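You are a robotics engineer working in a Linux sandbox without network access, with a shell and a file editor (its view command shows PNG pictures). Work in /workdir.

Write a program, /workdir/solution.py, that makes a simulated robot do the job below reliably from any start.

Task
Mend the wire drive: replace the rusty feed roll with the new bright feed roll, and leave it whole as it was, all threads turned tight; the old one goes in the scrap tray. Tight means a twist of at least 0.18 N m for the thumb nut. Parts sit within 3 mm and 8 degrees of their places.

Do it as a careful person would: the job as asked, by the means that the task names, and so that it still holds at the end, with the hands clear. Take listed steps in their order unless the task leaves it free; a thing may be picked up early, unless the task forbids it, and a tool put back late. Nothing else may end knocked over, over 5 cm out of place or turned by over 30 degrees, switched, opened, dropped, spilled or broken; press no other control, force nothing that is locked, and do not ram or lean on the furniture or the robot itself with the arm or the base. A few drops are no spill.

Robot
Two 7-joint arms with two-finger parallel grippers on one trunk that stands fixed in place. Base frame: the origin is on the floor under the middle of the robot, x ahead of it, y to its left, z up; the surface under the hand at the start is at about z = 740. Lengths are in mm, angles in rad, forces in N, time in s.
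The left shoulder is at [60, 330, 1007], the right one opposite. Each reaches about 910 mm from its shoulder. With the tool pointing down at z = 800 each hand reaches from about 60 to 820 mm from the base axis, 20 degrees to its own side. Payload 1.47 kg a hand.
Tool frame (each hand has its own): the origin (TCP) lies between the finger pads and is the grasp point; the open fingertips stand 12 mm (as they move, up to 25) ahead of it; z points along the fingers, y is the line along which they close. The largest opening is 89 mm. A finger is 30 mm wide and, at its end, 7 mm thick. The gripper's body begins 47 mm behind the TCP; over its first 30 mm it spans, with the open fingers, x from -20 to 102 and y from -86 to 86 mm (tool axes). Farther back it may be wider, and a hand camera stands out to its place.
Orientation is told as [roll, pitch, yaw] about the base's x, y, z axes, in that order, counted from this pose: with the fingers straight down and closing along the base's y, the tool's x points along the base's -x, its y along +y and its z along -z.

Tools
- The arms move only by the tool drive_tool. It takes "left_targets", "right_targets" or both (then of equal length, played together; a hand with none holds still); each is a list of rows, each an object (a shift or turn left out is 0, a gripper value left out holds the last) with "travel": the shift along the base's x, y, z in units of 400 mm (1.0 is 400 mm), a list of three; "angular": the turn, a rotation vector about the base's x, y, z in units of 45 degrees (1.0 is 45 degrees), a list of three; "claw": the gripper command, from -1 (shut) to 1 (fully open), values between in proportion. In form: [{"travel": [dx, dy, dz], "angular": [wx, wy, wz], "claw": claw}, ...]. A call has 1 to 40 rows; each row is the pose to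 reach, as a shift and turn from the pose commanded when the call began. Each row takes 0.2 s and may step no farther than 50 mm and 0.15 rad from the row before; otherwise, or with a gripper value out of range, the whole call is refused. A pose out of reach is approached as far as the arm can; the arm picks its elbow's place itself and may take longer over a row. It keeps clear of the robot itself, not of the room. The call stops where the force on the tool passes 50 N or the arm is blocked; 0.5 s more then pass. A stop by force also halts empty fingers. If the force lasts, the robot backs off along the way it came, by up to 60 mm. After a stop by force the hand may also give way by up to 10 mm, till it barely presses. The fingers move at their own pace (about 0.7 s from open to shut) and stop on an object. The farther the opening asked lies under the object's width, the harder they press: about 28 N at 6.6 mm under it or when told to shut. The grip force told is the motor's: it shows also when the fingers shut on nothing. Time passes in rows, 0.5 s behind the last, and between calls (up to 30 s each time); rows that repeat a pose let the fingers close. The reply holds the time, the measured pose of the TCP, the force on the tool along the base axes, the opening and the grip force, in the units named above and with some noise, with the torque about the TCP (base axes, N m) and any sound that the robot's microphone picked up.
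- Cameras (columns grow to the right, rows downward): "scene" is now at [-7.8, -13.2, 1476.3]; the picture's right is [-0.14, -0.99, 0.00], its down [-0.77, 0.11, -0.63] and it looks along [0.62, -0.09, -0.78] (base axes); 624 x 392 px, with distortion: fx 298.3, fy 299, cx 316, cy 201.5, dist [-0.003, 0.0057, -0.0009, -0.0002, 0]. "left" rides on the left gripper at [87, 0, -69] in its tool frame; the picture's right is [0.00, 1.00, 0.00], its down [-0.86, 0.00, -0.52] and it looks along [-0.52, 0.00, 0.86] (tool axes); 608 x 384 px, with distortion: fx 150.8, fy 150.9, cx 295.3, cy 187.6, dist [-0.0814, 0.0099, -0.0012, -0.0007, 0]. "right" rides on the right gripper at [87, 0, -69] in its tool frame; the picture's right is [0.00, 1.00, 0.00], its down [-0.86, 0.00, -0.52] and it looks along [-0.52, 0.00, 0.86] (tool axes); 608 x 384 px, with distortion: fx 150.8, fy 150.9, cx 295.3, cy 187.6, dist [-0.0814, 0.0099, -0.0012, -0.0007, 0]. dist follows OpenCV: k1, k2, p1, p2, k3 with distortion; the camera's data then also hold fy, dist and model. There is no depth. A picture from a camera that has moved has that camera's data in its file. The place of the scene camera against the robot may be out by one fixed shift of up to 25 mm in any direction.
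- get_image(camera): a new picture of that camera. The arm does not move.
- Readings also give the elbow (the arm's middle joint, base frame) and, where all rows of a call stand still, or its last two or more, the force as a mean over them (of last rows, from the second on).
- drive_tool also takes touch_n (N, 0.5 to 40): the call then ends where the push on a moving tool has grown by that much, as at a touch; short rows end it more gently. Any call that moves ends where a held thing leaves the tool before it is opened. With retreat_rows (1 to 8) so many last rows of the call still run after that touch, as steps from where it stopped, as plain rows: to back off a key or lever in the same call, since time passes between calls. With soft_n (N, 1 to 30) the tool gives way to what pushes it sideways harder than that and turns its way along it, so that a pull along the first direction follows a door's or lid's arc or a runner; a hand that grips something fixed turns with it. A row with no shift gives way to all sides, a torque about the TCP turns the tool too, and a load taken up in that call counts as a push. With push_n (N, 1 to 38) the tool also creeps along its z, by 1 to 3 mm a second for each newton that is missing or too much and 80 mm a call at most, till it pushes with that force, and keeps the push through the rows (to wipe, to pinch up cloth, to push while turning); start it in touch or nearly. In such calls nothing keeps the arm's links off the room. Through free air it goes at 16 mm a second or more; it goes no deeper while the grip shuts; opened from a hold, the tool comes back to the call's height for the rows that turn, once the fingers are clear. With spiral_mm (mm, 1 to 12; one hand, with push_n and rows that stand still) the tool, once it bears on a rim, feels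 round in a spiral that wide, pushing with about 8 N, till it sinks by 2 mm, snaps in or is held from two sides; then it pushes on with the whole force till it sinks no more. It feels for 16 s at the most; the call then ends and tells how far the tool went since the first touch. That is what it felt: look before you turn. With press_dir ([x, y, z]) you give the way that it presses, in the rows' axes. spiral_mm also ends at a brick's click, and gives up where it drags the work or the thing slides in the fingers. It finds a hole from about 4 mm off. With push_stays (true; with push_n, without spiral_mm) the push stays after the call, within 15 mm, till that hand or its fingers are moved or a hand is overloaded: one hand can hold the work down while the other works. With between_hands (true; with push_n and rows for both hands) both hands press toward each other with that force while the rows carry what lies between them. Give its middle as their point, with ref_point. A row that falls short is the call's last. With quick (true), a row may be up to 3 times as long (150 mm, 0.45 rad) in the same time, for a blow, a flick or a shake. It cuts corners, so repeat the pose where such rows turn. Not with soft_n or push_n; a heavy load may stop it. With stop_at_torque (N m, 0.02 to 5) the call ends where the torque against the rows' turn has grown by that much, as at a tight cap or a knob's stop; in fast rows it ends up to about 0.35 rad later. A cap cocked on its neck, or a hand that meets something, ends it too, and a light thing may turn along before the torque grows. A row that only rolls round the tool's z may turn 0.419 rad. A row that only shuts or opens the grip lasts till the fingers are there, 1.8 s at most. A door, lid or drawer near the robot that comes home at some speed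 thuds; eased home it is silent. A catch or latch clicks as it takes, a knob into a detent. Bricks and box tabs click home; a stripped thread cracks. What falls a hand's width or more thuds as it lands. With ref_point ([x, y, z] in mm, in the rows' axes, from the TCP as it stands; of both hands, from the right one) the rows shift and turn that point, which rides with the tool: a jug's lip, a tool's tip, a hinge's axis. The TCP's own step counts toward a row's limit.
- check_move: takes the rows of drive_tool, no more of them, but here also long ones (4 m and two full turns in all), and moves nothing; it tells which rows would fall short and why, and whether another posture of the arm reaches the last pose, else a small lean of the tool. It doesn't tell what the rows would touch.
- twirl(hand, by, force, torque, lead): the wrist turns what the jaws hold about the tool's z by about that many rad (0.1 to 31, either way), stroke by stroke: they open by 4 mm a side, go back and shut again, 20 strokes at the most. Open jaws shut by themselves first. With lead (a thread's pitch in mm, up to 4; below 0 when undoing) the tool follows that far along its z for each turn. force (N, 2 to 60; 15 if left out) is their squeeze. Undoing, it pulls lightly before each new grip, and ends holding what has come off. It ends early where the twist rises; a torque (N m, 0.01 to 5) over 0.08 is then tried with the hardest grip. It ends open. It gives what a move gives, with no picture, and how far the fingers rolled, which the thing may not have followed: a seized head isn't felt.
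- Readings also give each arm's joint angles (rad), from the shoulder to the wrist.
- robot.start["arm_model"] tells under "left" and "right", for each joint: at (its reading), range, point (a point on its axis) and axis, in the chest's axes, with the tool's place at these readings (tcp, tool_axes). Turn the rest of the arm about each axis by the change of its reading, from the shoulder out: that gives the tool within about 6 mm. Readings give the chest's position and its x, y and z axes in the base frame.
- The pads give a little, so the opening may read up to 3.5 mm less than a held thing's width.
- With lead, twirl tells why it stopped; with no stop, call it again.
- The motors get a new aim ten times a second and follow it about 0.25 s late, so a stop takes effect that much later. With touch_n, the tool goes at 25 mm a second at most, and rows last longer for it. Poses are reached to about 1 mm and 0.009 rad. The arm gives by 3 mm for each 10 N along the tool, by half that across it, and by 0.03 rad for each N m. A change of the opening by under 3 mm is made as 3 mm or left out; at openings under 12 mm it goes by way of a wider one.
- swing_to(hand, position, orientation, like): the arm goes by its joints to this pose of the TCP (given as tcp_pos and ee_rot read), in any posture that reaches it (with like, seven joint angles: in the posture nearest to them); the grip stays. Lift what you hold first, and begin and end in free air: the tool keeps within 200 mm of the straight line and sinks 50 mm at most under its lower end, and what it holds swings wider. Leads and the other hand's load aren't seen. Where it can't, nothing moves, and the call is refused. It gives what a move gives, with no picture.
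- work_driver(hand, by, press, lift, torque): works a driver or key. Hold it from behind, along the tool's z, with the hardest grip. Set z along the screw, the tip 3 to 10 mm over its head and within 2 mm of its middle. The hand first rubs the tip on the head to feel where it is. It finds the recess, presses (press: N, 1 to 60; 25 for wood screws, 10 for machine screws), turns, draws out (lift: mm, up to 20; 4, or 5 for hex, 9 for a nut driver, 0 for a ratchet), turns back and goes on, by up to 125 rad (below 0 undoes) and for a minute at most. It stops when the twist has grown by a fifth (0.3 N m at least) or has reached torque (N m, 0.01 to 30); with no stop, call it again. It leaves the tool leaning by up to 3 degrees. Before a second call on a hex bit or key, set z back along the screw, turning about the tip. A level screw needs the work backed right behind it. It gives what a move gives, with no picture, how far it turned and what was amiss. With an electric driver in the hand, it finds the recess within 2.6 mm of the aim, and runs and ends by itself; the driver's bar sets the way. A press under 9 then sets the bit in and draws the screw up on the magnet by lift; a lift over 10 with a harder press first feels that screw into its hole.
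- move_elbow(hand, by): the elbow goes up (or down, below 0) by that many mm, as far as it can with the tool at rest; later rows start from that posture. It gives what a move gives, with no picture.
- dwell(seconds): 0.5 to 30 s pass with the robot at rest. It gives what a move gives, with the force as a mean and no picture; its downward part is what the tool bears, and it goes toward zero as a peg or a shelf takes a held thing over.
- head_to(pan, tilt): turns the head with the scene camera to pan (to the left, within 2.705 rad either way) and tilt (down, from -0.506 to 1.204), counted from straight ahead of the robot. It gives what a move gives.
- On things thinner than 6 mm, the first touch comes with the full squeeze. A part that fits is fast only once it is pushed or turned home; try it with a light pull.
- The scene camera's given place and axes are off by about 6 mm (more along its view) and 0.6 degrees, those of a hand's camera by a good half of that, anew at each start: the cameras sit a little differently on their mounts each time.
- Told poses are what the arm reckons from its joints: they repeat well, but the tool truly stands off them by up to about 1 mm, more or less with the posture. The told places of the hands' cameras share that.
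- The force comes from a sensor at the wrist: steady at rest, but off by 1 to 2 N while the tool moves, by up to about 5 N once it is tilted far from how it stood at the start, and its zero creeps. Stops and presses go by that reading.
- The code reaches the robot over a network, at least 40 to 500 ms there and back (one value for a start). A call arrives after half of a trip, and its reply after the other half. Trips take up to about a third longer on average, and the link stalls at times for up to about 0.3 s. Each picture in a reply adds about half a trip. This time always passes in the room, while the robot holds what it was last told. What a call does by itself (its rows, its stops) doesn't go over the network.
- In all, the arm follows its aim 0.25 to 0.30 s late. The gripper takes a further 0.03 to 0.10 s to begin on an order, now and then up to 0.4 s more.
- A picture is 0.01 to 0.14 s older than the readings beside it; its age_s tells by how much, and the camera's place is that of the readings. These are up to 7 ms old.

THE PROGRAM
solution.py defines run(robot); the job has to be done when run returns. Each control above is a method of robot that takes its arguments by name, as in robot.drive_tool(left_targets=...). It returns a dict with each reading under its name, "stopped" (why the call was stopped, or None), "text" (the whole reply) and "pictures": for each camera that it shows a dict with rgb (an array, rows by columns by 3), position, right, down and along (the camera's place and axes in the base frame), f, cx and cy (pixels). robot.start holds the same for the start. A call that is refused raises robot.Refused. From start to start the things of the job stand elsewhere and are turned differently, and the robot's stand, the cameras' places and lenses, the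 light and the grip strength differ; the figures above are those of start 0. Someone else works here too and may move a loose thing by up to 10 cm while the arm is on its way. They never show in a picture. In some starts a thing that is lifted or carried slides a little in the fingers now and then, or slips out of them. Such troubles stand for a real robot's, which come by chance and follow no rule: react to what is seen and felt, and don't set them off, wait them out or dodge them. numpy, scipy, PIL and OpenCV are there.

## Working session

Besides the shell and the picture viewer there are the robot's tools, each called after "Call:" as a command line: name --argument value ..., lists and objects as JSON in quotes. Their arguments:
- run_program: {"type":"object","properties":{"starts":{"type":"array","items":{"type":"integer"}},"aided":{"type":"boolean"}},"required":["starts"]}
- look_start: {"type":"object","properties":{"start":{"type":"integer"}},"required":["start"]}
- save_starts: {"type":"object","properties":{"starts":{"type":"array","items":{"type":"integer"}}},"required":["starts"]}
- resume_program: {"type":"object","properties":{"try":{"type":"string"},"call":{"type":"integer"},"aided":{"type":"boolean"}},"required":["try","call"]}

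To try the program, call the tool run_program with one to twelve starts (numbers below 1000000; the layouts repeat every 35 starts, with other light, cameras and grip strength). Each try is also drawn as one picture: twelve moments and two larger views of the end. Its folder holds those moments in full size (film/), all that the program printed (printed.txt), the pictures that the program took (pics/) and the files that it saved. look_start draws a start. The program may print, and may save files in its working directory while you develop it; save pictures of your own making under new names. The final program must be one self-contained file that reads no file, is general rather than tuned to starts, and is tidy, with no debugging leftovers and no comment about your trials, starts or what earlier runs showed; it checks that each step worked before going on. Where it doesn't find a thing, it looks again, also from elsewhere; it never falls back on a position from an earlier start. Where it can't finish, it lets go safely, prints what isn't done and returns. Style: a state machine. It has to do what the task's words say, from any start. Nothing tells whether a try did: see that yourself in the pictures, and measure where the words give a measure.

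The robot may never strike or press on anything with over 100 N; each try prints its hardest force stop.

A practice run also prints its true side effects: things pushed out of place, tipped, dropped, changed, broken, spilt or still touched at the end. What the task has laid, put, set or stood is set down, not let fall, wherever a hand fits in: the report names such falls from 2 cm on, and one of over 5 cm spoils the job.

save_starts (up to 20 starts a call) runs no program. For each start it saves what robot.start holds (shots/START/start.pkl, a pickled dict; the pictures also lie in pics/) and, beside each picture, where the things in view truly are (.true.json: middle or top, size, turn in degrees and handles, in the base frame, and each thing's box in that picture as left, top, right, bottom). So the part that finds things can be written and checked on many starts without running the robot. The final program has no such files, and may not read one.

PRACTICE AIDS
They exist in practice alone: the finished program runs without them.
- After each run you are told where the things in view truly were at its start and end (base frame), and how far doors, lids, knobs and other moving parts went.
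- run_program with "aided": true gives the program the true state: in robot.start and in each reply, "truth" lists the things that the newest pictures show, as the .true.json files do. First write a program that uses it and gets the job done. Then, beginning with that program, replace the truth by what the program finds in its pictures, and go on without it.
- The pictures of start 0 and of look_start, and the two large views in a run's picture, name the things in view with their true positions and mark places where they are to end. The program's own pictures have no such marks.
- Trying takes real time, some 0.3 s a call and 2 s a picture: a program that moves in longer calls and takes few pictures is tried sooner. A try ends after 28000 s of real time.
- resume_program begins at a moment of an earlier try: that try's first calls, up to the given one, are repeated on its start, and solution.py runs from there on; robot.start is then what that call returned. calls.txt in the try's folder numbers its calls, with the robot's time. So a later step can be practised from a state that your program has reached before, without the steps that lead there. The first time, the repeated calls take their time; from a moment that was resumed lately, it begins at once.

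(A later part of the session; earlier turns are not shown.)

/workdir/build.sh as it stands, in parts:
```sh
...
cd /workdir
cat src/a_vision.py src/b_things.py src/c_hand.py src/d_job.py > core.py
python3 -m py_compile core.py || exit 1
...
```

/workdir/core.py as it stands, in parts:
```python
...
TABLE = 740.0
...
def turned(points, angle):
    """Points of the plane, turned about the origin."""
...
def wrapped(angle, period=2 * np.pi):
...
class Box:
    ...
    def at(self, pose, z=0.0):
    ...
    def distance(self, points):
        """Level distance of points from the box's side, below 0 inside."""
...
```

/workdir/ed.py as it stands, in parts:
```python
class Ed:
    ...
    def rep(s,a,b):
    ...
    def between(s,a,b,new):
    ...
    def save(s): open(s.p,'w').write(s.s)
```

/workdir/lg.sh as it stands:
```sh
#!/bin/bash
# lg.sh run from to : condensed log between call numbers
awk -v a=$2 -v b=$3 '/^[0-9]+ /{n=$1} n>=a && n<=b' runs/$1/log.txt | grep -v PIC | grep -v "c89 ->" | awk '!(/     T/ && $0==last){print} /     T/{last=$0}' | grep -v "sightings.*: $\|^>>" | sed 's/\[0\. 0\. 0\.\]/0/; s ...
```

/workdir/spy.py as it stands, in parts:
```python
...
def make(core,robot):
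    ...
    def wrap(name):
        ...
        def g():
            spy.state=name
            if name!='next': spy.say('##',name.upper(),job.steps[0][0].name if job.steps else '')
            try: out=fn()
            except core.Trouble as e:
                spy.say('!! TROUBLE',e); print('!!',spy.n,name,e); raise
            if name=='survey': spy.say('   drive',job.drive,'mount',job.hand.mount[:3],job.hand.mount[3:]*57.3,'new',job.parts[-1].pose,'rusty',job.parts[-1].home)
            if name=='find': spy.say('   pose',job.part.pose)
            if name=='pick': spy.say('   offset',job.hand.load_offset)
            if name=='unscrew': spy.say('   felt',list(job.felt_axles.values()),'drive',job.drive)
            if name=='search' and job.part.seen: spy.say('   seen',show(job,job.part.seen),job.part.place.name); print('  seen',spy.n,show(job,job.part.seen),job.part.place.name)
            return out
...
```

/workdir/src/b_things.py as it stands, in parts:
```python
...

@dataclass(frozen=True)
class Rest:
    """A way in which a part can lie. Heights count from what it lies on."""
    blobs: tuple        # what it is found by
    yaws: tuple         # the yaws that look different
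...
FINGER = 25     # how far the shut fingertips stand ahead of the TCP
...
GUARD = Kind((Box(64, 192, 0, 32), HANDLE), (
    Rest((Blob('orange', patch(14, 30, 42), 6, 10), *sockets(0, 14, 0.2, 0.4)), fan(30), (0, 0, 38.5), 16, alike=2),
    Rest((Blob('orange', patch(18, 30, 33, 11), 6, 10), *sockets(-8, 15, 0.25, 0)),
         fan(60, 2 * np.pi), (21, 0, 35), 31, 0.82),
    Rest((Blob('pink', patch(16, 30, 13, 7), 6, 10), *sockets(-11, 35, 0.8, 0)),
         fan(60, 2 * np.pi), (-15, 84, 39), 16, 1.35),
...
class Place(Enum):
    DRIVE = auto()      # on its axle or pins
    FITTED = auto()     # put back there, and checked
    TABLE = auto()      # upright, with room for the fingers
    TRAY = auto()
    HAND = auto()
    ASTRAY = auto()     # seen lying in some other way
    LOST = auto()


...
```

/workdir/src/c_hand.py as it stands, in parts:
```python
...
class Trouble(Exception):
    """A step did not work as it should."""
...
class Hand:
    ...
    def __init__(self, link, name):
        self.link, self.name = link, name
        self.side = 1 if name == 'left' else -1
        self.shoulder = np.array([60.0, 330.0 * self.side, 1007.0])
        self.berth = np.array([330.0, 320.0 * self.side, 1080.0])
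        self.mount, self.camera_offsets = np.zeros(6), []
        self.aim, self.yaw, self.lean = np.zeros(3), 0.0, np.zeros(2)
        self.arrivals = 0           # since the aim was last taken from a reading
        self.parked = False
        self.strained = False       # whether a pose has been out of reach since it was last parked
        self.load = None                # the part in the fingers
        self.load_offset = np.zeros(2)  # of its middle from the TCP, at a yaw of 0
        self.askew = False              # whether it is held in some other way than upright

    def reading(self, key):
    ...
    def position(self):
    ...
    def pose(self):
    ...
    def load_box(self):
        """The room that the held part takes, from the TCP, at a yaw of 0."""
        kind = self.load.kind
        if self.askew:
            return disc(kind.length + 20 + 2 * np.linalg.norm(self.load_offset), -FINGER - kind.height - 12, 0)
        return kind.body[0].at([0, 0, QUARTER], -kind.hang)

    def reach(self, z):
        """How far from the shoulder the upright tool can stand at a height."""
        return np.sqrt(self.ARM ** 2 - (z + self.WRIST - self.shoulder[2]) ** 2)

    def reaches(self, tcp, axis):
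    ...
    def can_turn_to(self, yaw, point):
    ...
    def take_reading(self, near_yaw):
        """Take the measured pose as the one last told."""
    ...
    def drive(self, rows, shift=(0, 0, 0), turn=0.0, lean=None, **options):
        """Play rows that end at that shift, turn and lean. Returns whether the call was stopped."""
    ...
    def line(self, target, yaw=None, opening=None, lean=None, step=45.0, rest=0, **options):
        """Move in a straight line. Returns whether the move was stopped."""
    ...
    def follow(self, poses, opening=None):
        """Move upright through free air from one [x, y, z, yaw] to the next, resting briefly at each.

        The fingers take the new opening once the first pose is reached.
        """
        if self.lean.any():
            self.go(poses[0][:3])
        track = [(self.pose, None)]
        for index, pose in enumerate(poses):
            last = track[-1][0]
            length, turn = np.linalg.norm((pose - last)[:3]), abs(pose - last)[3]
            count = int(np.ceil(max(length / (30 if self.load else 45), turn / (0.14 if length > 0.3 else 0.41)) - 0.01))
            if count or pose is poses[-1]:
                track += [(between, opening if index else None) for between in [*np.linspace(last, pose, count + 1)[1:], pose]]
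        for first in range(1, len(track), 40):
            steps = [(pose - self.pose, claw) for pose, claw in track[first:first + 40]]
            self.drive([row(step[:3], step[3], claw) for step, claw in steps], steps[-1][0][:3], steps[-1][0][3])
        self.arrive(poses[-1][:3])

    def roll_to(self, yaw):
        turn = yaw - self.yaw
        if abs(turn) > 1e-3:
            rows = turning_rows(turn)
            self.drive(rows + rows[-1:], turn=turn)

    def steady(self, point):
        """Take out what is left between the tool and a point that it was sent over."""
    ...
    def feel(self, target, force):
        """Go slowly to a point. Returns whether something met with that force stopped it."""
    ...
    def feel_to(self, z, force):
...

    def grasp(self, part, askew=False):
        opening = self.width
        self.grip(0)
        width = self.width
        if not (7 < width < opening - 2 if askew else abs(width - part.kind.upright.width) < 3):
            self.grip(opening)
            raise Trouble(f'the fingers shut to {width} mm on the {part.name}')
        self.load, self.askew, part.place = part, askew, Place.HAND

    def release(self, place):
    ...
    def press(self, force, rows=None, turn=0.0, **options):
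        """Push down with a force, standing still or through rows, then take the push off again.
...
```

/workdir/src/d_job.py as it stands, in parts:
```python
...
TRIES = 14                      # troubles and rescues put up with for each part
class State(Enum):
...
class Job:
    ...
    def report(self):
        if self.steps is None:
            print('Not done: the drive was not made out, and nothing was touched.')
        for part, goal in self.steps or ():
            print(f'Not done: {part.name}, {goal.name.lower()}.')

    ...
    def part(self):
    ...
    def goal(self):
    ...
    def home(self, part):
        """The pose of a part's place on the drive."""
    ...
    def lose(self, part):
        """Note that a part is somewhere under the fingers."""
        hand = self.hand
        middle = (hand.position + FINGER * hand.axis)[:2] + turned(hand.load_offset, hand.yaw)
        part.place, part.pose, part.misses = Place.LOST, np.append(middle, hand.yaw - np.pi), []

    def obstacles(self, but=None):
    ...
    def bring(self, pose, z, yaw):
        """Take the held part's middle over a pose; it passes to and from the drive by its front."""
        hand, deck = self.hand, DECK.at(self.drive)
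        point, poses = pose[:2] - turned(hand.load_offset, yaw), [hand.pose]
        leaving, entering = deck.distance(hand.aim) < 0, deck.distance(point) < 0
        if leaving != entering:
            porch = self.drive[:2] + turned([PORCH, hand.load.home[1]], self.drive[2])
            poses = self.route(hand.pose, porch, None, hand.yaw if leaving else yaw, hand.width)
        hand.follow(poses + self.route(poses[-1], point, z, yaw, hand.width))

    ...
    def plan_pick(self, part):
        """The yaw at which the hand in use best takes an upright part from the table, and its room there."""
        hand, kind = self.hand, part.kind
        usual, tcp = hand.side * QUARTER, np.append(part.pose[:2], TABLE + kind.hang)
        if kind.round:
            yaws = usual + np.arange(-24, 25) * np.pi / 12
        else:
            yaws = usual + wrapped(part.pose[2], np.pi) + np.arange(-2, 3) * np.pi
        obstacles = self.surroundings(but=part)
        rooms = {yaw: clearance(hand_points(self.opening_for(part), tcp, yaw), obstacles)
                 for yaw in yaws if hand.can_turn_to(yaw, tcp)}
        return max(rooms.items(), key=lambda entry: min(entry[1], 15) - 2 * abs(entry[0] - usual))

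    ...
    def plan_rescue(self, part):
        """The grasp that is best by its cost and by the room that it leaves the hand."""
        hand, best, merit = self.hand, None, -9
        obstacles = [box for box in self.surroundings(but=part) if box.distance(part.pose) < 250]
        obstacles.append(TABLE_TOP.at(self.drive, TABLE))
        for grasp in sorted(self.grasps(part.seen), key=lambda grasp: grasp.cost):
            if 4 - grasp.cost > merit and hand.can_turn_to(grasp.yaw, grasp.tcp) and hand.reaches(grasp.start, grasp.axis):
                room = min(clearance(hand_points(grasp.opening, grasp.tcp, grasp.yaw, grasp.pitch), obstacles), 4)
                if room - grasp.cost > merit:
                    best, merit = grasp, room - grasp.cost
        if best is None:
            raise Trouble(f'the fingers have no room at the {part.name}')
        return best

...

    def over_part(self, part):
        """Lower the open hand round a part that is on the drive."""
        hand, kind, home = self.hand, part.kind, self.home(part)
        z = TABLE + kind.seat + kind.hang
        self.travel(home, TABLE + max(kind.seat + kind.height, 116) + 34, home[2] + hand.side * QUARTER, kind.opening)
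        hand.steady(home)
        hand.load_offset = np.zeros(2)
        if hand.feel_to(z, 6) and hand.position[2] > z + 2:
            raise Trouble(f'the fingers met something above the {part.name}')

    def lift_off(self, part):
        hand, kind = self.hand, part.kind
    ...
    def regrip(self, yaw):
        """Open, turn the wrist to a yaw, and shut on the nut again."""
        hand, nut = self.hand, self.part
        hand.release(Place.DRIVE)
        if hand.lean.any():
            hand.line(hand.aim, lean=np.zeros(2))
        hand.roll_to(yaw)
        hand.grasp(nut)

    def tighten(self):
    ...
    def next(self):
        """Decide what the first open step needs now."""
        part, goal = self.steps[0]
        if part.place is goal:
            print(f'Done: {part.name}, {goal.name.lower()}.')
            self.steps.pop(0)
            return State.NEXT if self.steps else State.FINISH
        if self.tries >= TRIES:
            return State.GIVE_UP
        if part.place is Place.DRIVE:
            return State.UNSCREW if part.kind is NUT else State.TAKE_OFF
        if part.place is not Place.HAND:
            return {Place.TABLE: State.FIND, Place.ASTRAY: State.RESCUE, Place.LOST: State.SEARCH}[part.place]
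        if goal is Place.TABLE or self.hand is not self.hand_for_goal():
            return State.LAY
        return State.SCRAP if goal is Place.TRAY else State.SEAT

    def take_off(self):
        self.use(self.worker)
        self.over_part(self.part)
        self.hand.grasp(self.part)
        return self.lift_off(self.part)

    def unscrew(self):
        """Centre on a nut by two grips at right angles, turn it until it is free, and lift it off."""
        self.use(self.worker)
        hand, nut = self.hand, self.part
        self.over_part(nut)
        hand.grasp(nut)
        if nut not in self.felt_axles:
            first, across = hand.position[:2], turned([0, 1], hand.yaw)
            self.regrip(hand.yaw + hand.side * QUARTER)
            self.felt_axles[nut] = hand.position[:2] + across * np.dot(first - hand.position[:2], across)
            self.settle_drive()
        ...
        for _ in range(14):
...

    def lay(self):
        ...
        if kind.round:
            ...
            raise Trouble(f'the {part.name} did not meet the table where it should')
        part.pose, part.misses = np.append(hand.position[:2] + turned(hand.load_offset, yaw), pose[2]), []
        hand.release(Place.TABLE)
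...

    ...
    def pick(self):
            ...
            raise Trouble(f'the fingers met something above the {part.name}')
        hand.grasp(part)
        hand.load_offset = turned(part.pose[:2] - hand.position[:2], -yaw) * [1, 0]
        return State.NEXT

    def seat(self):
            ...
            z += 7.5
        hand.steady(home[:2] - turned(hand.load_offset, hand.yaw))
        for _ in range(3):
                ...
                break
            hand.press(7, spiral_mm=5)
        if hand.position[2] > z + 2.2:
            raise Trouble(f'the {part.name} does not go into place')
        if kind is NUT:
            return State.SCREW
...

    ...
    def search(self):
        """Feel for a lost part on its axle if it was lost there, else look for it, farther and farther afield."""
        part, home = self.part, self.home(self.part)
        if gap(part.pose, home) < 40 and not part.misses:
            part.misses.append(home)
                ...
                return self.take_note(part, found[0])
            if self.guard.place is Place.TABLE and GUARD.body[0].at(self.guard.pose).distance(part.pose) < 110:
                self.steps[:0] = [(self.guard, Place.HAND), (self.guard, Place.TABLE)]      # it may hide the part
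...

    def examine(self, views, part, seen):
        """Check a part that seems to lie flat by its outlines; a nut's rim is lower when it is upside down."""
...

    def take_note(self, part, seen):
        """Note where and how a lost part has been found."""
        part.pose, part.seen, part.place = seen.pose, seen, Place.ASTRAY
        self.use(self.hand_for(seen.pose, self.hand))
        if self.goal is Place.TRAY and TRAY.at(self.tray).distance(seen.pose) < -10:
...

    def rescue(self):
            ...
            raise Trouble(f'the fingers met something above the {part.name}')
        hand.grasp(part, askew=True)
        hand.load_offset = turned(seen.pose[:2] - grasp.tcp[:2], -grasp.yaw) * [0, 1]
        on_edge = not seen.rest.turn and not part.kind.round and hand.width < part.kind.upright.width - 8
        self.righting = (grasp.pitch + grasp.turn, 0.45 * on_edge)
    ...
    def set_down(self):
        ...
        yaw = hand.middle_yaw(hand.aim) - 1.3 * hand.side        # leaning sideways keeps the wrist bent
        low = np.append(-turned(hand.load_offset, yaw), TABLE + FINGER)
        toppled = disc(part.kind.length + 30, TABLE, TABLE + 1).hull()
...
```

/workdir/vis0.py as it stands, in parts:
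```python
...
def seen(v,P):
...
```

Call:
run_program --starts '[70,73,78,79,80,81]' --aided true

```text
start 70: the program ran to its end; ended at 1054 s after 565 calls; force stops 0; side effects: none; picture: runs/029_start70/film.png
truly, at the start (base frame, mm): bright feed roll middle [618.0, 83.0, 817.0], turned -90.0 degrees; bright feed roll middle [487.0, 140.0, 747.0], turned -28.0 degrees; axle bridge middle [618.0, 50.0, 841.0], turned -90.0 degrees; thumb nut middle [618.0, 83.0, 853.0], turned -90.0 degrees; thumb nut middle [618.0, 17.0, 853.0], turned -90.0 degrees; finger guard middle [610.0, 50.0, 865.0], turned -90.0 degrees; rusty feed roll middle [618.0, 17.0, 817.0], turned -90.0 degrees; scrap top [588.0, -210.0, 744.0], turned -90.0 degrees; scrap tray middle [588.0, -210.0, 755.0], turned -90.0 degrees
truly, at the end (base frame, mm): bright feed roll middle [618.0, 83.0, 817.0], turned -90.0 degrees; brass spacer middle [618.0, 83.0, 830.0], turned -90.0 degrees; bright feed roll middle [619.0, 17.0, 817.0], turned -58.0 degrees; brass spacer middle [618.0, 17.0, 830.0], turned 2.0 degrees; axle bridge middle [619.0, 50.0, 841.0], turned -90.0 degrees; thumb nut middle [618.0, 83.0, 853.0], turned -120.0 degrees; thumb nut middle [618.0, 17.0, 853.0], turned -166.0 degrees; finger guard middle [610.0, 50.0, 865.0], turned -90.0 degrees; rusty feed roll middle [586.0, -212.0, 751.0], turned -90.0 degrees; scrap top [588.0, -210.0, 744.0], turned -90.0 degrees; scrap tray middle [588.0, -210.0, 755.0], turned -90.0 degrees
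DROP spacer FIT [-105, -33, 106] 189
!! 190 seat the spacer has left the fingers
  seen 209 1.46 r0 [-77, -39] y-90 z-0.4 TABLE
DROP axle bridge FIT [-16, 1, 154] 222
!! 223 seat the axle bridge has left the fingers
!! 230 take_off the fingers shut to 0.0 mm on the axle bridge
  seen 247 1.26 r0 [-177, -48] y-172 z-0.0 ASTRAY
  seen 275 1.09 r0 [-155, 149] y-205 z0.1 TABLE
DROP right thumb nut FIT [-46, -33, 157] 288
!! 289 seat the right thumb nut has left the fingers
  seen 307 1.21 r0 [-67, -26] y-90 z0.5 ASTRAY
!! 312 rescue the right thumb nut has left the fingers
  seen 331 1.11 r0 [-61, -17] y-180 z0.6 ASTRAY
  seen 357 1.65 rH [-123, -114] y-106 z0.0 ASTRAY
  seen 387 1.44 r0 [-127, 254] y-122 z-0.3 TABLE
DROP left thumb nut FIT [-105, 33, 122] 442
!! 443 seat the left thumb nut has left the fingers
  seen 462 1.52 r0 [-103, 30] y-90 z-0.2 TABLE
DROP finger guard FIT [-87, 0, 191] 523
!! 524 seat the finger guard has left the fingers
  seen 542 1.31 r0 [-102, -2] y-179 z0.2 TABLE
left: 0

start 73: the program ran to its end; ended at 1338 s after 803 calls; force stops 0; side effects: none; picture: runs/029_start73/film.png
truly, at the start (base frame, mm): bright feed roll middle [668.0, -17.0, 817.0], turned -90.0 degrees; bright feed roll middle [528.0, -116.0, 747.0], turned -73.0 degrees; axle bridge middle [668.0, -50.0, 841.0], turned -90.0 degrees; thumb nut middle [668.0, -17.0, 853.0], turned -90.0 degrees; thumb nut middle [668.0, -83.0, 853.0], turned -90.0 degrees; finger guard middle [660.0, -50.0, 865.0], turned -90.0 degrees; rusty feed roll middle [668.0, -83.0, 817.0], turned -90.0 degrees; scrap top [638.0, -310.0, 744.0], turned -90.0 degrees; scrap tray middle [638.0, -310.0, 755.0], turned -90.0 degrees
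truly, at the end (base frame, mm): bright feed roll middle [668.0, -17.0, 817.0], turned -90.0 degrees; bright feed roll middle [668.0, -83.0, 817.0], turned -58.0 degrees; brass spacer middle [668.0, -83.0, 830.0], turned 8.0 degrees; axle bridge middle [669.0, -50.0, 841.0], turned -90.0 degrees; thumb nut middle [430.0, 5.0, 747.0], turned 40.0 degrees; thumb nut middle [668.0, -83.0, 853.0], turned 0.0 degrees; finger guard middle [423.0, -4.0, 765.0], turned -90.0 degrees; rusty feed roll middle [638.0, -312.0, 751.0], turned -90.0 degrees; scrap top [638.0, -310.0, 744.0], turned -90.0 degrees
!! 143 take_off the axle bridge has left the fingers
DROP spacer FIT [-37, -33, 155] 184
!! 185 seat the spacer has left the fingers
!! 192 take_off the fingers shut to 10.0 mm on the spacer
  seen 209 1.50 r0 [-41, -36] y-270 z59.1 ASTRAY
  seen 235 1.41 r0 [-216, -112] y-262 z-1.2 TABLE
DROP axle bridge FIT [-105, 0, 141] 248
!! 249 seat the axle bridge has left the fingers
  seen 267 1.22 r0 [-107, 3] y-359 z-0.6 ASTRAY
  seen 295 1.15 r0 [-170, -270] y-346 z-0.9 TABLE
DROP right thumb nut FIT [-94, -33, 157] 308
!! 309 seat the right thumb nut has left the fingers
  seen 328 1.32 rH [-72, 6] y-270 z0.0 ASTRAY
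  seen 356 1.45 r0 [-172, -119] y-254 z-1.0 TABLE
DROP left thumb nut FIT [-78, 33, 158] 413
!! 414 seat the left thumb nut has left the fingers
!! 541 search the left thumb nut is not to be found
!! 675 search the left thumb nut is not to be found
!! 793 search the left thumb nut is not to be found
left: 2

start 78: the program ran to its end; ended at 991 s after 536 calls; force stops 0; side effects: none; picture: runs/029_start78/film.png
truly, at the start (base frame, mm): bright feed roll middle [618.0, 133.0, 817.0], turned -90.0 degrees; bright feed roll middle [430.0, 257.0, 747.0], turned -45.0 degrees; axle bridge middle [618.0, 100.0, 841.0], turned -90.0 degrees; thumb nut middle [618.0, 133.0, 853.0], turned -90.0 degrees; thumb nut middle [618.0, 67.0, 853.0], turned -90.0 degrees; finger guard middle [610.0, 100.0, 865.0], turned -90.0 degrees; rusty feed roll middle [618.0, 67.0, 817.0], turned -90.0 degrees; scrap top [588.0, -160.0, 744.0], turned -90.0 degrees
truly, at the end (base frame, mm): bright feed roll middle [618.0, 133.0, 817.0], turned -90.0 degrees; bright feed roll middle [618.0, 67.0, 817.0], turned -45.0 degrees; axle bridge middle [619.0, 101.0, 841.0], turned 90.0 degrees; thumb nut middle [618.0, 133.0, 853.0], turned -120.0 degrees; thumb nut middle [618.0, 67.0, 853.0], turned 135.0 degrees; finger guard middle [610.0, 100.0, 865.0], turned -90.0 degrees; rusty feed roll middle [588.0, -160.0, 751.0], turned -90.0 degrees; scrap top [588.0, -160.0, 744.0], turned -90.0 degrees; scrap tray middle [588.0, -160.0, 755.0], turned -90.0 degrees
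DROP spacer FIT [-94, -33, 155] 189
!! 190 seat the spacer has left the fingers
  seen 209 1.36 r0 [-100, -34] y-91 z-0.7 TABLE
DROP axle bridge FIT [-21, 185, 118] 222
!! 223 seat the axle bridge has left the fingers
  seen 242 1.04 r0 [-8, 198] y-163 z-0.6 ASTRAY
  seen 268 1.10 r0 [12, 254] y-168 z-0.6 TABLE
DROP right thumb nut FIT [-105, -32, 154] 281
!! 282 seat the right thumb nut has left the fingers
  seen 301 1.46 r0 [-91, -49] y-90 z-0.6 TABLE
DROP left thumb nut FIT [-105, 34, 65] 360
!! 361 seat the left thumb nut has left the fingers
  seen 379 1.61 r0 [-105, 35] y-90 z-0.6 TABLE
DROP finger guard FIT [-37, 0, 190] 435
!! 436 seat the finger guard has left the fingers
!! 442 take_off the fingers shut to 0.0 mm on the finger guard
  seen 487 0.74 r1 [-73, -30] y-180 z0.0 ASTRAY
  seen 514 1.24 r0 [-246, -75] y-104 z-0.2 TABLE
left: 0

start 79: the program ran to its end; ended at 1052 s after 540 calls; force stops 0; side effects: none; picture: runs/029_start79/film.png
truly, at the start (base frame, mm): bright feed roll middle [668.0, 83.0, 817.0], turned -90.0 degrees; bright feed roll middle [594.0, 242.0, 747.0], turned 78.0 degrees; axle bridge middle [668.0, 50.0, 841.0], turned -90.0 degrees; thumb nut middle [668.0, 83.0, 853.0], turned -90.0 degrees; thumb nut middle [668.0, 17.0, 853.0], turned -90.0 degrees; finger guard middle [660.0, 50.0, 865.0], turned -90.0 degrees; rusty feed roll middle [668.0, 17.0, 817.0], turned -90.0 degrees; scrap top [638.0, -210.0, 744.0], turned -90.0 degrees; scrap tray middle [638.0, -210.0, 755.0], turned -90.0 degrees
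truly, at the end (base frame, mm): bright feed roll middle [668.0, 83.0, 817.0], turned -90.0 degrees; brass spacer middle [668.0, 83.0, 830.0], turned -90.0 degrees; bright feed roll middle [668.0, 17.0, 817.0], turned 77.0 degrees; brass spacer middle [668.0, 17.0, 830.0], turned -22.0 degrees; axle bridge middle [668.0, 50.0, 841.0], turned 90.0 degrees; thumb nut middle [668.0, 83.0, 853.0], turned -113.0 degrees; thumb nut middle [668.0, 17.0, 853.0], turned -139.0 degrees; finger guard middle [660.0, 50.0, 865.0], turned -90.0 degrees; rusty feed roll middle [639.0, -213.0, 751.0], turned -50.0 degrees; scrap top [638.0, -210.0, 744.0], turned -90.0 degrees
DROP spacer FIT [-105, -32, 114] 189
!! 190 seat the spacer has left the fingers
  seen 209 1.22 r0 [-101, -32] y-90 z-0.3 TABLE
DROP axle bridge FIT [-68, 72, 120] 222
!! 223 seat the axle bridge has left the fingers
  seen 242 1.14 r0 [-72, 67] y-176 z-0.2 ASTRAY
  seen 265 1.21 r0 [-91, 19] y-177 z0.1 ASTRAY
  seen 291 1.12 r0 [-81, 217] y-191 z-0.0 TABLE
!! 297 seat the axle bridge has left the fingers
  seen 316 1.07 r1 [-76, 216] y-190 z0.0 ASTRAY
  seen 343 1.13 r0 [-84, 225] y-172 z0.6 TABLE
DROP right thumb nut FIT [-105, -33, 54] 356
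!! 357 seat the right thumb nut has left the fingers
  seen 376 1.46 r0 [-112, -57] y-90 z1.0 TABLE
DROP left thumb nut FIT [-92, 33, 157] 431
!! 432 seat the left thumb nut has left the fingers
  seen 451 1.50 r0 [-187, 45] y-90 z0.6 TABLE
DROP finger guard FIT [-8, -1, 187] 514
!! 515 seat the finger guard has left the fingers
left: 0

start 80: the program ran to its end; ended at 1487 s after 652 calls; force stops 0; side effects: none; picture: runs/029_start80/film.png
truly, at the start (base frame, mm): bright feed roll middle [668.0, -67.0, 817.0], turned -90.0 degrees; bright feed roll middle [675.0, 124.0, 747.0], turned -139.0 degrees; axle bridge middle [668.0, -100.0, 841.0], turned -90.0 degrees; thumb nut middle [668.0, -67.0, 853.0], turned -90.0 degrees; thumb nut middle [668.0, -133.0, 853.0], turned -90.0 degrees; finger guard middle [660.0, -100.0, 865.0], turned -90.0 degrees; rusty feed roll middle [668.0, -133.0, 817.0], turned -90.0 degrees; scrap top [638.0, -360.0, 744.0], turned -90.0 degrees; scrap tray middle [638.0, -360.0, 755.0], turned -90.0 degrees
truly, at the end (base frame, mm): bright feed roll middle [668.0, -67.0, 817.0], turned -90.0 degrees; brass spacer middle [669.0, -67.0, 830.0], turned -90.0 degrees; bright feed roll middle [668.0, -133.0, 817.0], turned -122.0 degrees; brass spacer middle [668.0, -133.0, 830.0], turned -84.0 degrees; axle bridge middle [669.0, -100.0, 841.0], turned -90.0 degrees; thumb nut middle [668.0, -67.0, 853.0], turned 91.0 degrees; thumb nut middle [668.0, -133.0, 853.0], turned -136.0 degrees; finger guard middle [660.0, -100.0, 865.0], turned -90.0 degrees; rusty feed roll middle [638.0, -361.0, 751.0], turned -90.0 degrees; scrap top [638.0, -360.0, 744.0], turned -90.0 degrees
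!! 19 lay the finger guard has left the fingers
  seen 38 1.35 r0 [-128, 1] y-361 z-0.2 ASTRAY
!! 43 rescue the fingers shut to 0.0 mm on the finger guard
  seen 60 1.37 r0 [-171, 56] y-360 z-0.3 ASTRAY
  seen 86 1.17 r0 [-246, 60] y-342 z-0.4 TABLE
DROP spacer FIT [-105, -33, 108] 254
!! 255 seat the spacer has left the fingers
  seen 274 1.44 r0 [-123, -27] y-269 z-0.7 TABLE
DROP axle bridge FIT [-107, 17, 54] 287
!! 288 seat the axle bridge has left the fingers
  seen 307 1.14 r0 [-102, 23] y-195 z-0.2 ASTRAY
  seen 333 1.24 r0 [-169, 226] y-349 z-0.1 TABLE
!! 348 seat the axle bridge does not go into place
DROP right thumb nut FIT [-74, -33, 157] 366
!! 367 seat the right thumb nut has left the fingers
  seen 386 0.92 r1 [-129, -51] y-360 z0.0 ASTRAY
  seen 413 1.46 rH [-158, -111] y-264 z0.0 ASTRAY
  seen 443 1.42 r0 [-157, -117] y-266 z-0.9 TABLE
DROP left thumb nut FIT [-18, 33, 157] 496
!! 497 seat the left thumb nut has left the fingers
!! 504 unscrew the fingers shut to 7.6 mm on the left thumb nut
  seen 521 1.28 rH [-77, 41] y-270 z0.0 ASTRAY
  seen 549 1.49 r0 [-156, 182] y-254 z-0.5 TABLE
DROP finger guard FIT [-246, 60, 82] 609
!! 610 seat the finger guard has left the fingers
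  seen 629 1.19 r0 [-247, 61] y-343 z-0.4 TABLE
left: 0

start 81: the program ran to its end; ended at 1104 s after 558 calls; force stops 0; side effects: none; picture: runs/029_start81/film.png
truly, at the start (base frame, mm): bright feed roll middle [618.0, 83.0, 817.0], turned -90.0 degrees; bright feed roll middle [469.0, 103.0, 747.0], turned -97.0 degrees; axle bridge middle [618.0, 50.0, 841.0], turned -90.0 degrees; thumb nut middle [618.0, 83.0, 853.0], turned -90.0 degrees; thumb nut middle [618.0, 17.0, 853.0], turned -90.0 degrees; finger guard middle [610.0, 50.0, 865.0], turned -90.0 degrees; rusty feed roll middle [618.0, 17.0, 817.0], turned -90.0 degrees; scrap top [588.0, -210.0, 744.0], turned -90.0 degrees; scrap tray middle [588.0, -210.0, 755.0], turned -90.0 degrees
truly, at the end (base frame, mm): bright feed roll middle [618.0, 83.0, 817.0], turned -90.0 degrees; bright feed roll middle [618.0, 17.0, 817.0], turned -98.0 degrees; axle bridge middle [618.0, 50.0, 841.0], turned -90.0 degrees; thumb nut middle [618.0, 83.0, 853.0], turned -135.0 degrees; thumb nut middle [618.0, 17.0, 853.0], turned 67.0 degrees; finger guard middle [610.0, 50.0, 865.0], turned 90.0 degrees; rusty feed roll middle [589.0, -211.0, 751.0], turned -45.0 degrees; scrap top [588.0, -210.0, 744.0], turned -90.0 degrees; scrap tray middle [588.0, -210.0, 755.0], turned -90.0 degrees
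DROP spacer FIT [-97, 162, 54] 187
!! 188 seat the spacer has left the fingers
  seen 207 0.96 r0 [-98, 178] y-90 z-0.3 TABLE
DROP axle bridge FIT [-105, 0, 119] 220
!! 221 seat the axle bridge has left the fingers
  seen 240 1.24 r0 [-103, -2] y-165 z-0.4 ASTRAY
  seen 266 1.12 r0 [-65, 225] y-196 z-0.2 TABLE
DROP right thumb nut FIT [-77, -33, 157] 279
!! 280 seat the right thumb nut has left the fingers
  seen 299 1.34 r0 [-64, -69] y-90 z1.0 ASTRAY
  seen 327 1.53 r0 [-122, -112] y-112 z-0.4 TABLE
DROP left thumb nut FIT [-105, 33, 81] 388
!! 389 seat the left thumb nut has left the fingers
  seen 408 1.58 r0 [-160, 34] y-90 z-0.4 TABLE
DROP finger guard FIT [-102, 0, 191] 462
!! 463 seat the finger guard has left the fingers
  seen 480 1.06 r2 [-222, 15] y-5 z0.0 ASTRAY
  seen 508 1.35 r1 [-250, -55] y-107 z0.0 ASTRAY
  seen 535 1.23 r0 [-266, -84] y-124 z-0.0 TABLE
left: 0
```

```bash
cd /workdir && ./lg.sh 029_start80 326 362 | cut -c1-230 | head -60
```

```text
 T [('axle b', [499.0, 127.0, 744.0], -79.0, 0)]
 sightings 0s: 1.18 r0 [-169, 226] y-349 z0.0 | 0.80 r1 [-169, 226] y-349 z0.0
 seen 1.24 r0 [-169, 226] y-349 z-0.1 TABLE
## FIND axle bridge
334 R t770 11r d[-0.1 0.1 -2.5] a-1.41 c50 -> [498.5, 127.8, 821.6] [-0.002, -0.005, -1.386] F [-0.8, -0.4, -0.4] Tz 0.0 w 50.2 j7 -0.6 
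 sightings 0s: 1.23 r0 [-169, 226] y-349 z0.0 | 0.42 r0 [-135, 200] y-439 z0.0 | 0.42 r0 [-189, 188] y-430 z0.0
 pose [498.08 127.77 -6.1 ]
336 R t772 2r d[ 0. 0. -40.5] a0.00 -> [498.3, 127.9, 780.4] [-0.004, -0.005, -1.386] F [-0.8, -0.4, -0.3] Tz 0.0 w 50.2 j7 -0.5 
337 R t774 4r d[ 0. 0. -14.5] a0.00 touch_n=5 -> [498.2, 127.5, 767.5] [-0.002, -0.004, -1.386] F [-0.8, -0.4, -0.2] Tz 0.0 w 50.2 j7 -0.5 
338 R t777 1r d0 a0.00 c0 -> [498.4, 127.8, 767.6] [-0.002, -0.004, -1.386] F [-1.1, -0.6, 2.7] Tz -0.01 w 24.1 j7 -0.5 
 offset [-0.03 -0. ]
## SEAT axle bridge
339 R t782 23r d[ 169.3 -226.1 126. ] a-0.19 -> [667.9, -98.1, 892.5] [-0.003, -0.004, -1.578] F [-0.8, -0.3, -0.6] Tz 0.0 w 24.1 j7 -0.9 
340 R t785 9r d[ 0. 0. -36.] a0.00 touch_n=4 -> [668.1, -98.0, 866.7] [-0.002, -0.004, -1.578] F [-0.7, -0.3, -0.1] Tz 0.0 w 24.1 j7 -0.9  9 (right hand): TOUCH
341 R t802 3r d0 a0.00 push_n=7 spiral_mm=5 -> [668.0, -98.5, 866.6] [0.007, -0.009, -1.562] F [0.5, 0.6, 5.4] Tz -0.03 w 24.1 j7 -0.9 the right tool went since the first touch: [0.1, -0.6, 
342 R t804 3r d[0. 0. 3.4] a0.00 -> [667.0, -99.3, 866.3] [0.004, -0.009, -1.562] F [-1.0, -0.4, 0.4] Tz 0.0 w 24.1 j7 -0.9 
343 R t805 3r d[ 0. 0. -9.8] a0.00 touch_n=4 -> [667.3, -99.0, 866.3] [0.004, -0.009, -1.562] F [-0.5, -0.2, -0.2] Tz -0.01 w 24.1 j7 -0.9  3 (right hand): TOUCH
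344 R t823 3r d0 a0.00 push_n=7 spiral_mm=5 -> [667.5, -98.4, 866.2] [0.009, -0.01, -1.569] F [0.6, -1.0, 5.3] Tz 0.0 w 24.1 j7 -0.9 the right tool went since the first touch: [-0.2, 0.3, -0
345 R t824 3r d[0. 0. 3.4] a0.00 -> [666.2, -97.7, 866.0] [0.005, -0.011, -1.567] F [0.7, -1.8, 0.5] Tz -0.02 w 24.1 j7 -0.9 
346 R t826 3r d[ 0. 0. -9.5] a0.00 touch_n=4 -> [666.3, -97.7, 866.0] [0.005, -0.011, -1.567] F [0.3, -1.4, 0.3] Tz -0.03 w 24.1 j7 -0.9  3 (right hand): TOUCH
347 R t843 3r d0 a0.00 push_n=7 spiral_mm=5 -> [668.8, -97.2, 866.1] [-0.019, -0.014, -1.566] F [-12.0, -4.4, 8.2] Tz -0.03 w 24.1 j7 -0.9 the right tool went since the first touch: [2.4, 0.
348 R t845 3r d[0. 0. 4.9] a0.00 -> [668.9, -97.4, 866.1] [-0.019, -0.012, -1.565] F [-6.9, -2.6, 1.7] Tz -0.03 w 24.1 j7 -0.9 
!! TROUBLE the axle bridge does not go into place
## RECOVER axle bridge
349 R t848 11r d[ 0. 0. 43.9] a0.00 touch_n=15 -> [672.5, -97.2, 911.3] [-0.012, -0.014, -1.565] F [-0.9, -0.2, -0.8] Tz -0.01 w 24.1 j7 -1.0 
## LAY axle bridge
350 R t854 24r d[-125.5 239.6 -118.5] a0.00 -> [547.0, 142.1, 792.6] [-0.012, -0.014, -1.565] F [-1.0, -0.4, -0.8] Tz -0.02 w 24.1 j7 -0.5 
351 R t855 2r d[-3.6 0.1 -1.1] a0.00 -> [542.4, 142.5, 791.5] [-0.012, -0.014, -1.565] F [-0.7, -0.3, -0.6] Tz -0.01 w 24.1 j7 -0.5 
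352 R t858 9r d[ 0. 0. -33.] a0.00 touch_n=3 -> [543.9, 142.0, 769.5] [-0.012, -0.014, -1.565] F [-0.9, -0.3, -0.1] Tz 0.0 w 24.1 j7 -0.5  9 (right hand): TOUCH
353 R t859 1r d0 a0.00 c40 -> [542.9, 142.6, 769.6] [-0.012, -0.014, -1.567] F [-0.8, -0.3, 0.0] Tz -0.01 w 39.6 j7 -0.5 
## FIND axle bridge
354 R t861 3r d[ 1. -0.3 52. ] a0.00 c50 -> [544.1, 142.0, 821.5] [-0.012, -0.014, -1.565] F [-0.8, -0.3, -0.1] Tz -0.01 w 49.5 j7 -0.5 
 T [('axle b', [545.0, 141.0, 744.0], -90.0, 0)]
 sightings 0s: 1.21 r0 [-123, 240] y-0 z0.0 | 0.40 r0 [-151, 208] y-90 z0.0 | 0.40 r0 [-97, 206] y81 z0.0
 pose [543.9 142.03 -0. ]
356 R t863 2r d[ -0.1 0. -40.5] a0.00 -> [544.0, 141.9, 780.6] [-0.012, -0.014, -1.567] F [-0.9, -0.2, -0.3] Tz -0.01 w 49.5 j7 -0.5 
357 R t865 4r d[ 0. 0. -14.4] a0.00 touch_n=5 -> [544.1, 141.7, 766.2] [-0.012, -0.014, -1.567] F [-1.0, -0.3, 0.0] Tz -0.01 w 49.5 j7 -0.5 
358 R t866 1r d0 a0.00 c0 -> [544.1, 141.8, 766.4] [-0.012, -0.014, -1.567] F [-0.9, -0.3, -0.1] Tz -0.01 w 24.1 j7 -0.5 
 offset [-0.23 -0. ]
## SEAT axle bridge
359 R t872 24r d[ 123.4 -240.5 126. ] a0.00 -> [667.3, -98.6, 892.2] [-0.012, -0.014, -1.567] F [-0.8, -0.1, -0.5] Tz 0.0 w 24.1 j7 -0.9 
360 R t875 9r d[ 0. 0. -35.9] a0.00 touch_n=4 -> [668.2, -98.8, 862.9] [-0.012, -0.014, -1.565] F [-0.8, -0.3, 0.5] Tz -0.01 w 24.1 j7 -0.9  9 (right hand): TOUCH
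361 R t876 1r d0 a0.00 c40 -> [667.3, -98.6, 862.9] [-0.012, -0.014, -1.567] F [-0.8, -0.3, -0.1] Tz -0.01 w 39.6 j7 -0.9 
## FIND right thumb nut
362 R t879 10r d[-125.7 -119.2 -38.9] a-0.26 c49 -> [541.2, -217.4, 823.6] [-0.018, -0.012, -1.824] F [-0.8, -0.1, 0.0] Tz 0.0 w 48.5 j7 -0.8 
```

```bash
cd /workdir && python3 - <<'E'
from ed import Ed
e=Ed('c_hand.py')
e.rep('''        self.load = None                # the part in the fingers
        self.load_offset = np.zeros(2)  # of its middle from the TCP, at a yaw of 0
        self.askew = False              # whether it is held in some other way than upright
''','''        self.load = None            # the part in the fingers
        self.hold = np.zeros(3)     # its pose from the TCP, at a yaw of 0
        self.askew = False          # whether it is held in some other way than upright
''')
e.rep("2 * np.linalg.norm(self.load_offset)","2 * np.linalg.norm(self.hold[:2])")
e.rep('''    def reach(self, z):''','''    def load_offset(self, yaw):
        """The level way from the TCP to the held part's middle, at a yaw."""
        return turned(self.hold[:2], yaw)

    def reach(self, z):''')
e.rep('''    def roll_to(self, yaw):
''','''    def level(self):
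        if self.lean.any():
            self.line(self.aim, lean=np.zeros(2))

    def roll_to(self, yaw):
        self.level()
''')
e.rep('''    def grasp(self, part, askew=False):
        opening = self.width
''','''    def grasp(self, part, hold, askew=False):
        opening = self.width
''')
e.rep("        self.load, self.askew, part.place = part, askew, Place.HAND\n","        self.load, self.hold, self.askew, part.place = part, np.array(hold, float), askew, Place.HAND\n")
e.save()
e=Ed('d_job.py')
e.rep('''        middle = (hand.position + FINGER * hand.axis)[:2] + turned(hand.load_offset, hand.yaw)
        part.place, part.pose, part.misses = Place.LOST, np.append(middle, hand.yaw - np.pi), []
''','''        middle = (hand.position + FINGER * hand.axis)[:2] + hand.load_offset(hand.yaw)
        part.place, part.pose, part.misses = Place.LOST, np.append(middle, hand.yaw + hand.hold[2]), []
''')
e.rep("pose[:2] - turned(hand.load_offset, yaw), [hand.pose]","pose[:2] - hand.load_offset(yaw), [hand.pose]")
e.rep('''        """The yaw at which the hand in use best takes an upright part from the table, and its room there."""''',
'''        """The yaw at which the hand in use best takes an upright part from the table, and its room there.

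        A long part is taken so that it goes back the same way round, if the wrist allows it.
        """''')
e.rep('''        if kind.round:
            yaws = usual + np.arange(-24, 25) * np.pi / 12
        else:
            yaws = usual + wrapped(part.pose[2], np.pi) + np.arange(-2, 3) * np.pi
        obstacles''','''        if kind.round:
            costs = {usual + turn: 2 * abs(turn) for turn in np.arange(-24, 25) * np.pi / 12}
        else:
            costs = {usual + wrapped(part.pose[2]) + halves * np.pi: 5 * (halves % 2) for halves in range(-2, 3)}
        obstacles''')
e.rep('''                 for yaw in yaws if hand.can_turn_to(yaw, tcp)}
        return max(rooms.items(), key=lambda entry: min(entry[1], 15) - 2 * abs(entry[0] - usual))''',
'''                 for yaw in costs if hand.can_turn_to(yaw, tcp)}
        return max(rooms.items(), key=lambda entry: min(entry[1], 15) - costs[entry[0]])''')
e.rep('''    def over_part(self, part):
        """Lower the open hand round a part that is on the drive."""''','''    def take_hold(self, part):
        """Lower the open hand round a part that is on the drive, and shut it."""''')
e.rep('''        hand.load_offset = np.zeros(2)
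        if hand.feel_to(z, 6) and hand.position[2] > z + 2:
            raise Trouble(f'the fingers met something above the {part.name}')
''','''        if hand.feel_to(z, 6) and hand.position[2] > z + 2:
            raise Trouble(f'the fingers met something above the {part.name}')
        hand.grasp(part, (0, 0, home[2] - hand.yaw))
''')
e.rep('''        if hand.lean.any():
            hand.line(hand.aim, lean=np.zeros(2))
        hand.roll_to(yaw)
        hand.grasp(nut)
''','''        hand.roll_to(yaw)
        hand.grasp(nut, (0, 0, 0))
''')
e.rep('''        self.over_part(self.part)
        self.hand.grasp(self.part)
''','''        self.take_hold(self.part)
''')
e.rep('''        self.over_part(nut)
        hand.grasp(nut)
''','''        self.take_hold(nut)
''')
e.rep("np.append(hand.position[:2] + turned(hand.load_offset, yaw), pose[2]), []","np.append(hand.position[:2] + hand.load_offset(yaw), yaw + hand.hold[2]), []")
e.rep('''        hand.grasp(part)
        hand.load_offset = turned(part.pose[:2] - hand.position[:2], -yaw) * [1, 0]
''','''        hand.grasp(part, (turned(part.pose[:2] - hand.position[:2], -yaw)[0], 0, part.pose[2] - yaw))
''')
e.rep("hand.steady(home[:2] - turned(hand.load_offset, hand.yaw))","hand.steady(home[:2] - hand.load_offset(hand.yaw))")
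e.rep('''            hand.press(7, spiral_mm=5)
''','''            hand.press(7, spiral_mm=5)
            hand.take_reading(hand.yaw)
            hand.level()
''')
e.rep('''        hand.grasp(part, askew=True)
        hand.load_offset = turned(seen.pose[:2] - grasp.tcp[:2], -grasp.yaw) * [0, 1]
''','''        across = turned(seen.pose[:2] - grasp.tcp[:2], -grasp.yaw)[1]
        hand.grasp(part, (0, across, -np.pi if part.kind.round else part.pose[2] - grasp.yaw), askew=True)
''')
e.rep('''        hand.load_offset = np.zeros(2)
        self.lose(part)
        hand.feel(hand.aim - 50 * hand.axis, 10)''','''        part.pose, part.misses = part.pose + way, []
        hand.feel(hand.aim - 50 * hand.axis, 10)''')
e.rep("np.append(-turned(hand.load_offset, yaw), TABLE + FINGER)","np.append(-hand.load_offset(yaw), TABLE + FINGER)")
e.rep('''        part.pose, part.seen, part.place = seen.pose, seen, Place.ASTRAY
''','''        yaw = part.pose[2] + wrapped(seen.pose[2] - part.pose[2], np.pi)
        part.pose, part.seen, part.place = np.append(seen.pose[:2], yaw), seen, Place.ASTRAY
''')
e.between('''            if self.guard.place is Place.TABLE and GUARD''',"    def examine(self",'''            if guard.place is Place.TABLE and GUARD.body[0].at(guard.pose).distance(part.pose) < 110:
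                break
        else:
            print(f'The {part.name} is not to be seen.')
            self.troubles[part] += TRIES // 3
        if guard.place is Place.TABLE:      # it may hide the part, so it is moved aside
            part.pose = np.append(guard.pose[:2], part.pose[2])
            self.steps[:0] = [(guard, Place.HAND), (guard, Place.TABLE)]
        return State.NEXT

''')
e.rep("        part, home = self.part, self.home(self.part)\n","        part, home, guard = self.part, self.home(self.part), self.guard\n")
e.save()
E
./build.sh dev; grep -n "load_offset\|\.hold\b" src/*.py | cut -c1-170; grep -n "load_offset" spy.py; sed -i 's/job.hand.load_offset)/job.hand.hold)/' spy.py
```

```text
src/c_hand.py:91:        self.hold = np.zeros(3)     # its pose from the TCP, at a yaw of 0
src/c_hand.py:133:            return disc(kind.length + 20 + 2 * np.linalg.norm(self.hold[:2]), -FINGER - kind.height - 12, 0)
src/c_hand.py:136:    def load_offset(self, yaw):
src/c_hand.py:138:        return turned(self.hold[:2], yaw)
src/c_hand.py:303:        self.load, self.hold, self.askew, part.place = part, np.array(hold, float), askew, Place.HAND
src/d_job.py:116:        middle = (hand.position + FINGER * hand.axis)[:2] + hand.load_offset(hand.yaw)
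src/d_job.py:117:        part.place, part.pose, part.misses = Place.LOST, np.append(middle, hand.yaw + hand.hold[2]), []
src/d_job.py:213:        point, poses = pose[:2] - hand.load_offset(yaw), [hand.pose]
src/d_job.py:501:        part.pose, part.misses = np.append(hand.position[:2] + hand.load_offset(yaw), yaw + hand.hold[2]), []
src/d_job.py:567:        hand.steady(home[:2] - hand.load_offset(hand.yaw))
src/d_job.py:738:        low = np.append(-hand.load_offset(yaw), TABLE + FINGER)
52:            if name=='pick': spy.say('   offset',job.hand.load_offset)
```

```bash
cd /workdir && python3 - <<'E'
from ed import Ed
Ed('b_things.py').between("    DRIVE = auto()      # on","\n\n@dataclass(frozen=True)\nclass Sighting",'''    DRIVE = 'on its axle or pins'
    FITTED = 'fitted to the drive'
    TABLE = 'upright on the table'
    TRAY = 'in the scrap tray'
    HAND = 'in the hand'
    ASTRAY = 'lying askew or hemmed in'
    LOST = 'lost from sight'
''').save()
e=Ed('d_job.py')
e.rep("print(f'Not done: {part.name}, {goal.name.lower()}.')","print(f'Not done: getting the {part.name} {goal.value}; it is {part.place.value}.')")
e.rep("print(f'Done: {part.name}, {goal.name.lower()}.')","print(f'The {part.name} is {goal.value}.')")
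e.save()
E
./build.sh dev; awk 'length>120{print FILENAME": "FNR": "length}' src/*.py; python3 -m pyflakes core.py 2>&1 | head; python3 - <<'E'
import ast,re,collections
src=open('/workdir/core.py').read(); t=ast.parse(src)
names=[]
for n in ast.walk(t):
    if isinstance(n,(ast.FunctionDef,ast.ClassDef)): names.append(n.name)
    if isinstance(n,ast.Assign):
        for x in n.targets:
            for y in ast.walk(x):
                if isinstance(y,ast.Name): names.append(y.id)
                if isinstance(y,ast.Attribute): names.append(y.attr)
    if isinstance(n,ast.alias): names.append(n.asname or n.name)
for n in sorted(set(names)):
    if len(re.findall(r'\b'+re.escape(n)+r'\b',src))<2 and n.upper() not in src: print(n)
E
```

```text
src/c_hand.py: 260: 121
src/c_hand.py: 262: 127
src/d_job.py: 306: 123
python3.13: No module named pyflakes
```

```bash
cd /workdir && python3 - <<'E'
from ed import Ed
Ed('c_hand.py').between("            count = int(np.ceil(max(length / (30","        for first in range(1",'''            span = max(length / (30 if self.load else 45), turn / (0.14 if length > 0.3 else 0.41))
            count = int(np.ceil(span - 0.01))
            if count or pose is poses[-1]:
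                way = [*np.linspace(last, pose, count + 1)[1:], pose]
                track += [(between, opening if index else None) for between in way]
''').save()
Ed('d_job.py').rep('''            if 4 - grasp.cost > merit and hand.can_turn_to(grasp.yaw, grasp.tcp) and hand.reaches(grasp.start, grasp.axis):
''','''            if 4 - grasp.cost <= merit:
                break
            if hand.can_turn_to(grasp.yaw, grasp.tcp) and hand.reaches(grasp.start, grasp.axis):
''').save()
E
./build.sh dev; awk 'length>120{print FILENAME": "FNR": "length}' src/*.py; cat solution.py
```

```text
import sys; sys.path.insert(0,'/workdir')
import core, spy
def run(robot): spy.run(core,robot)
# b5df4d9e94a9425e17c98a11792709ec  core.py
```

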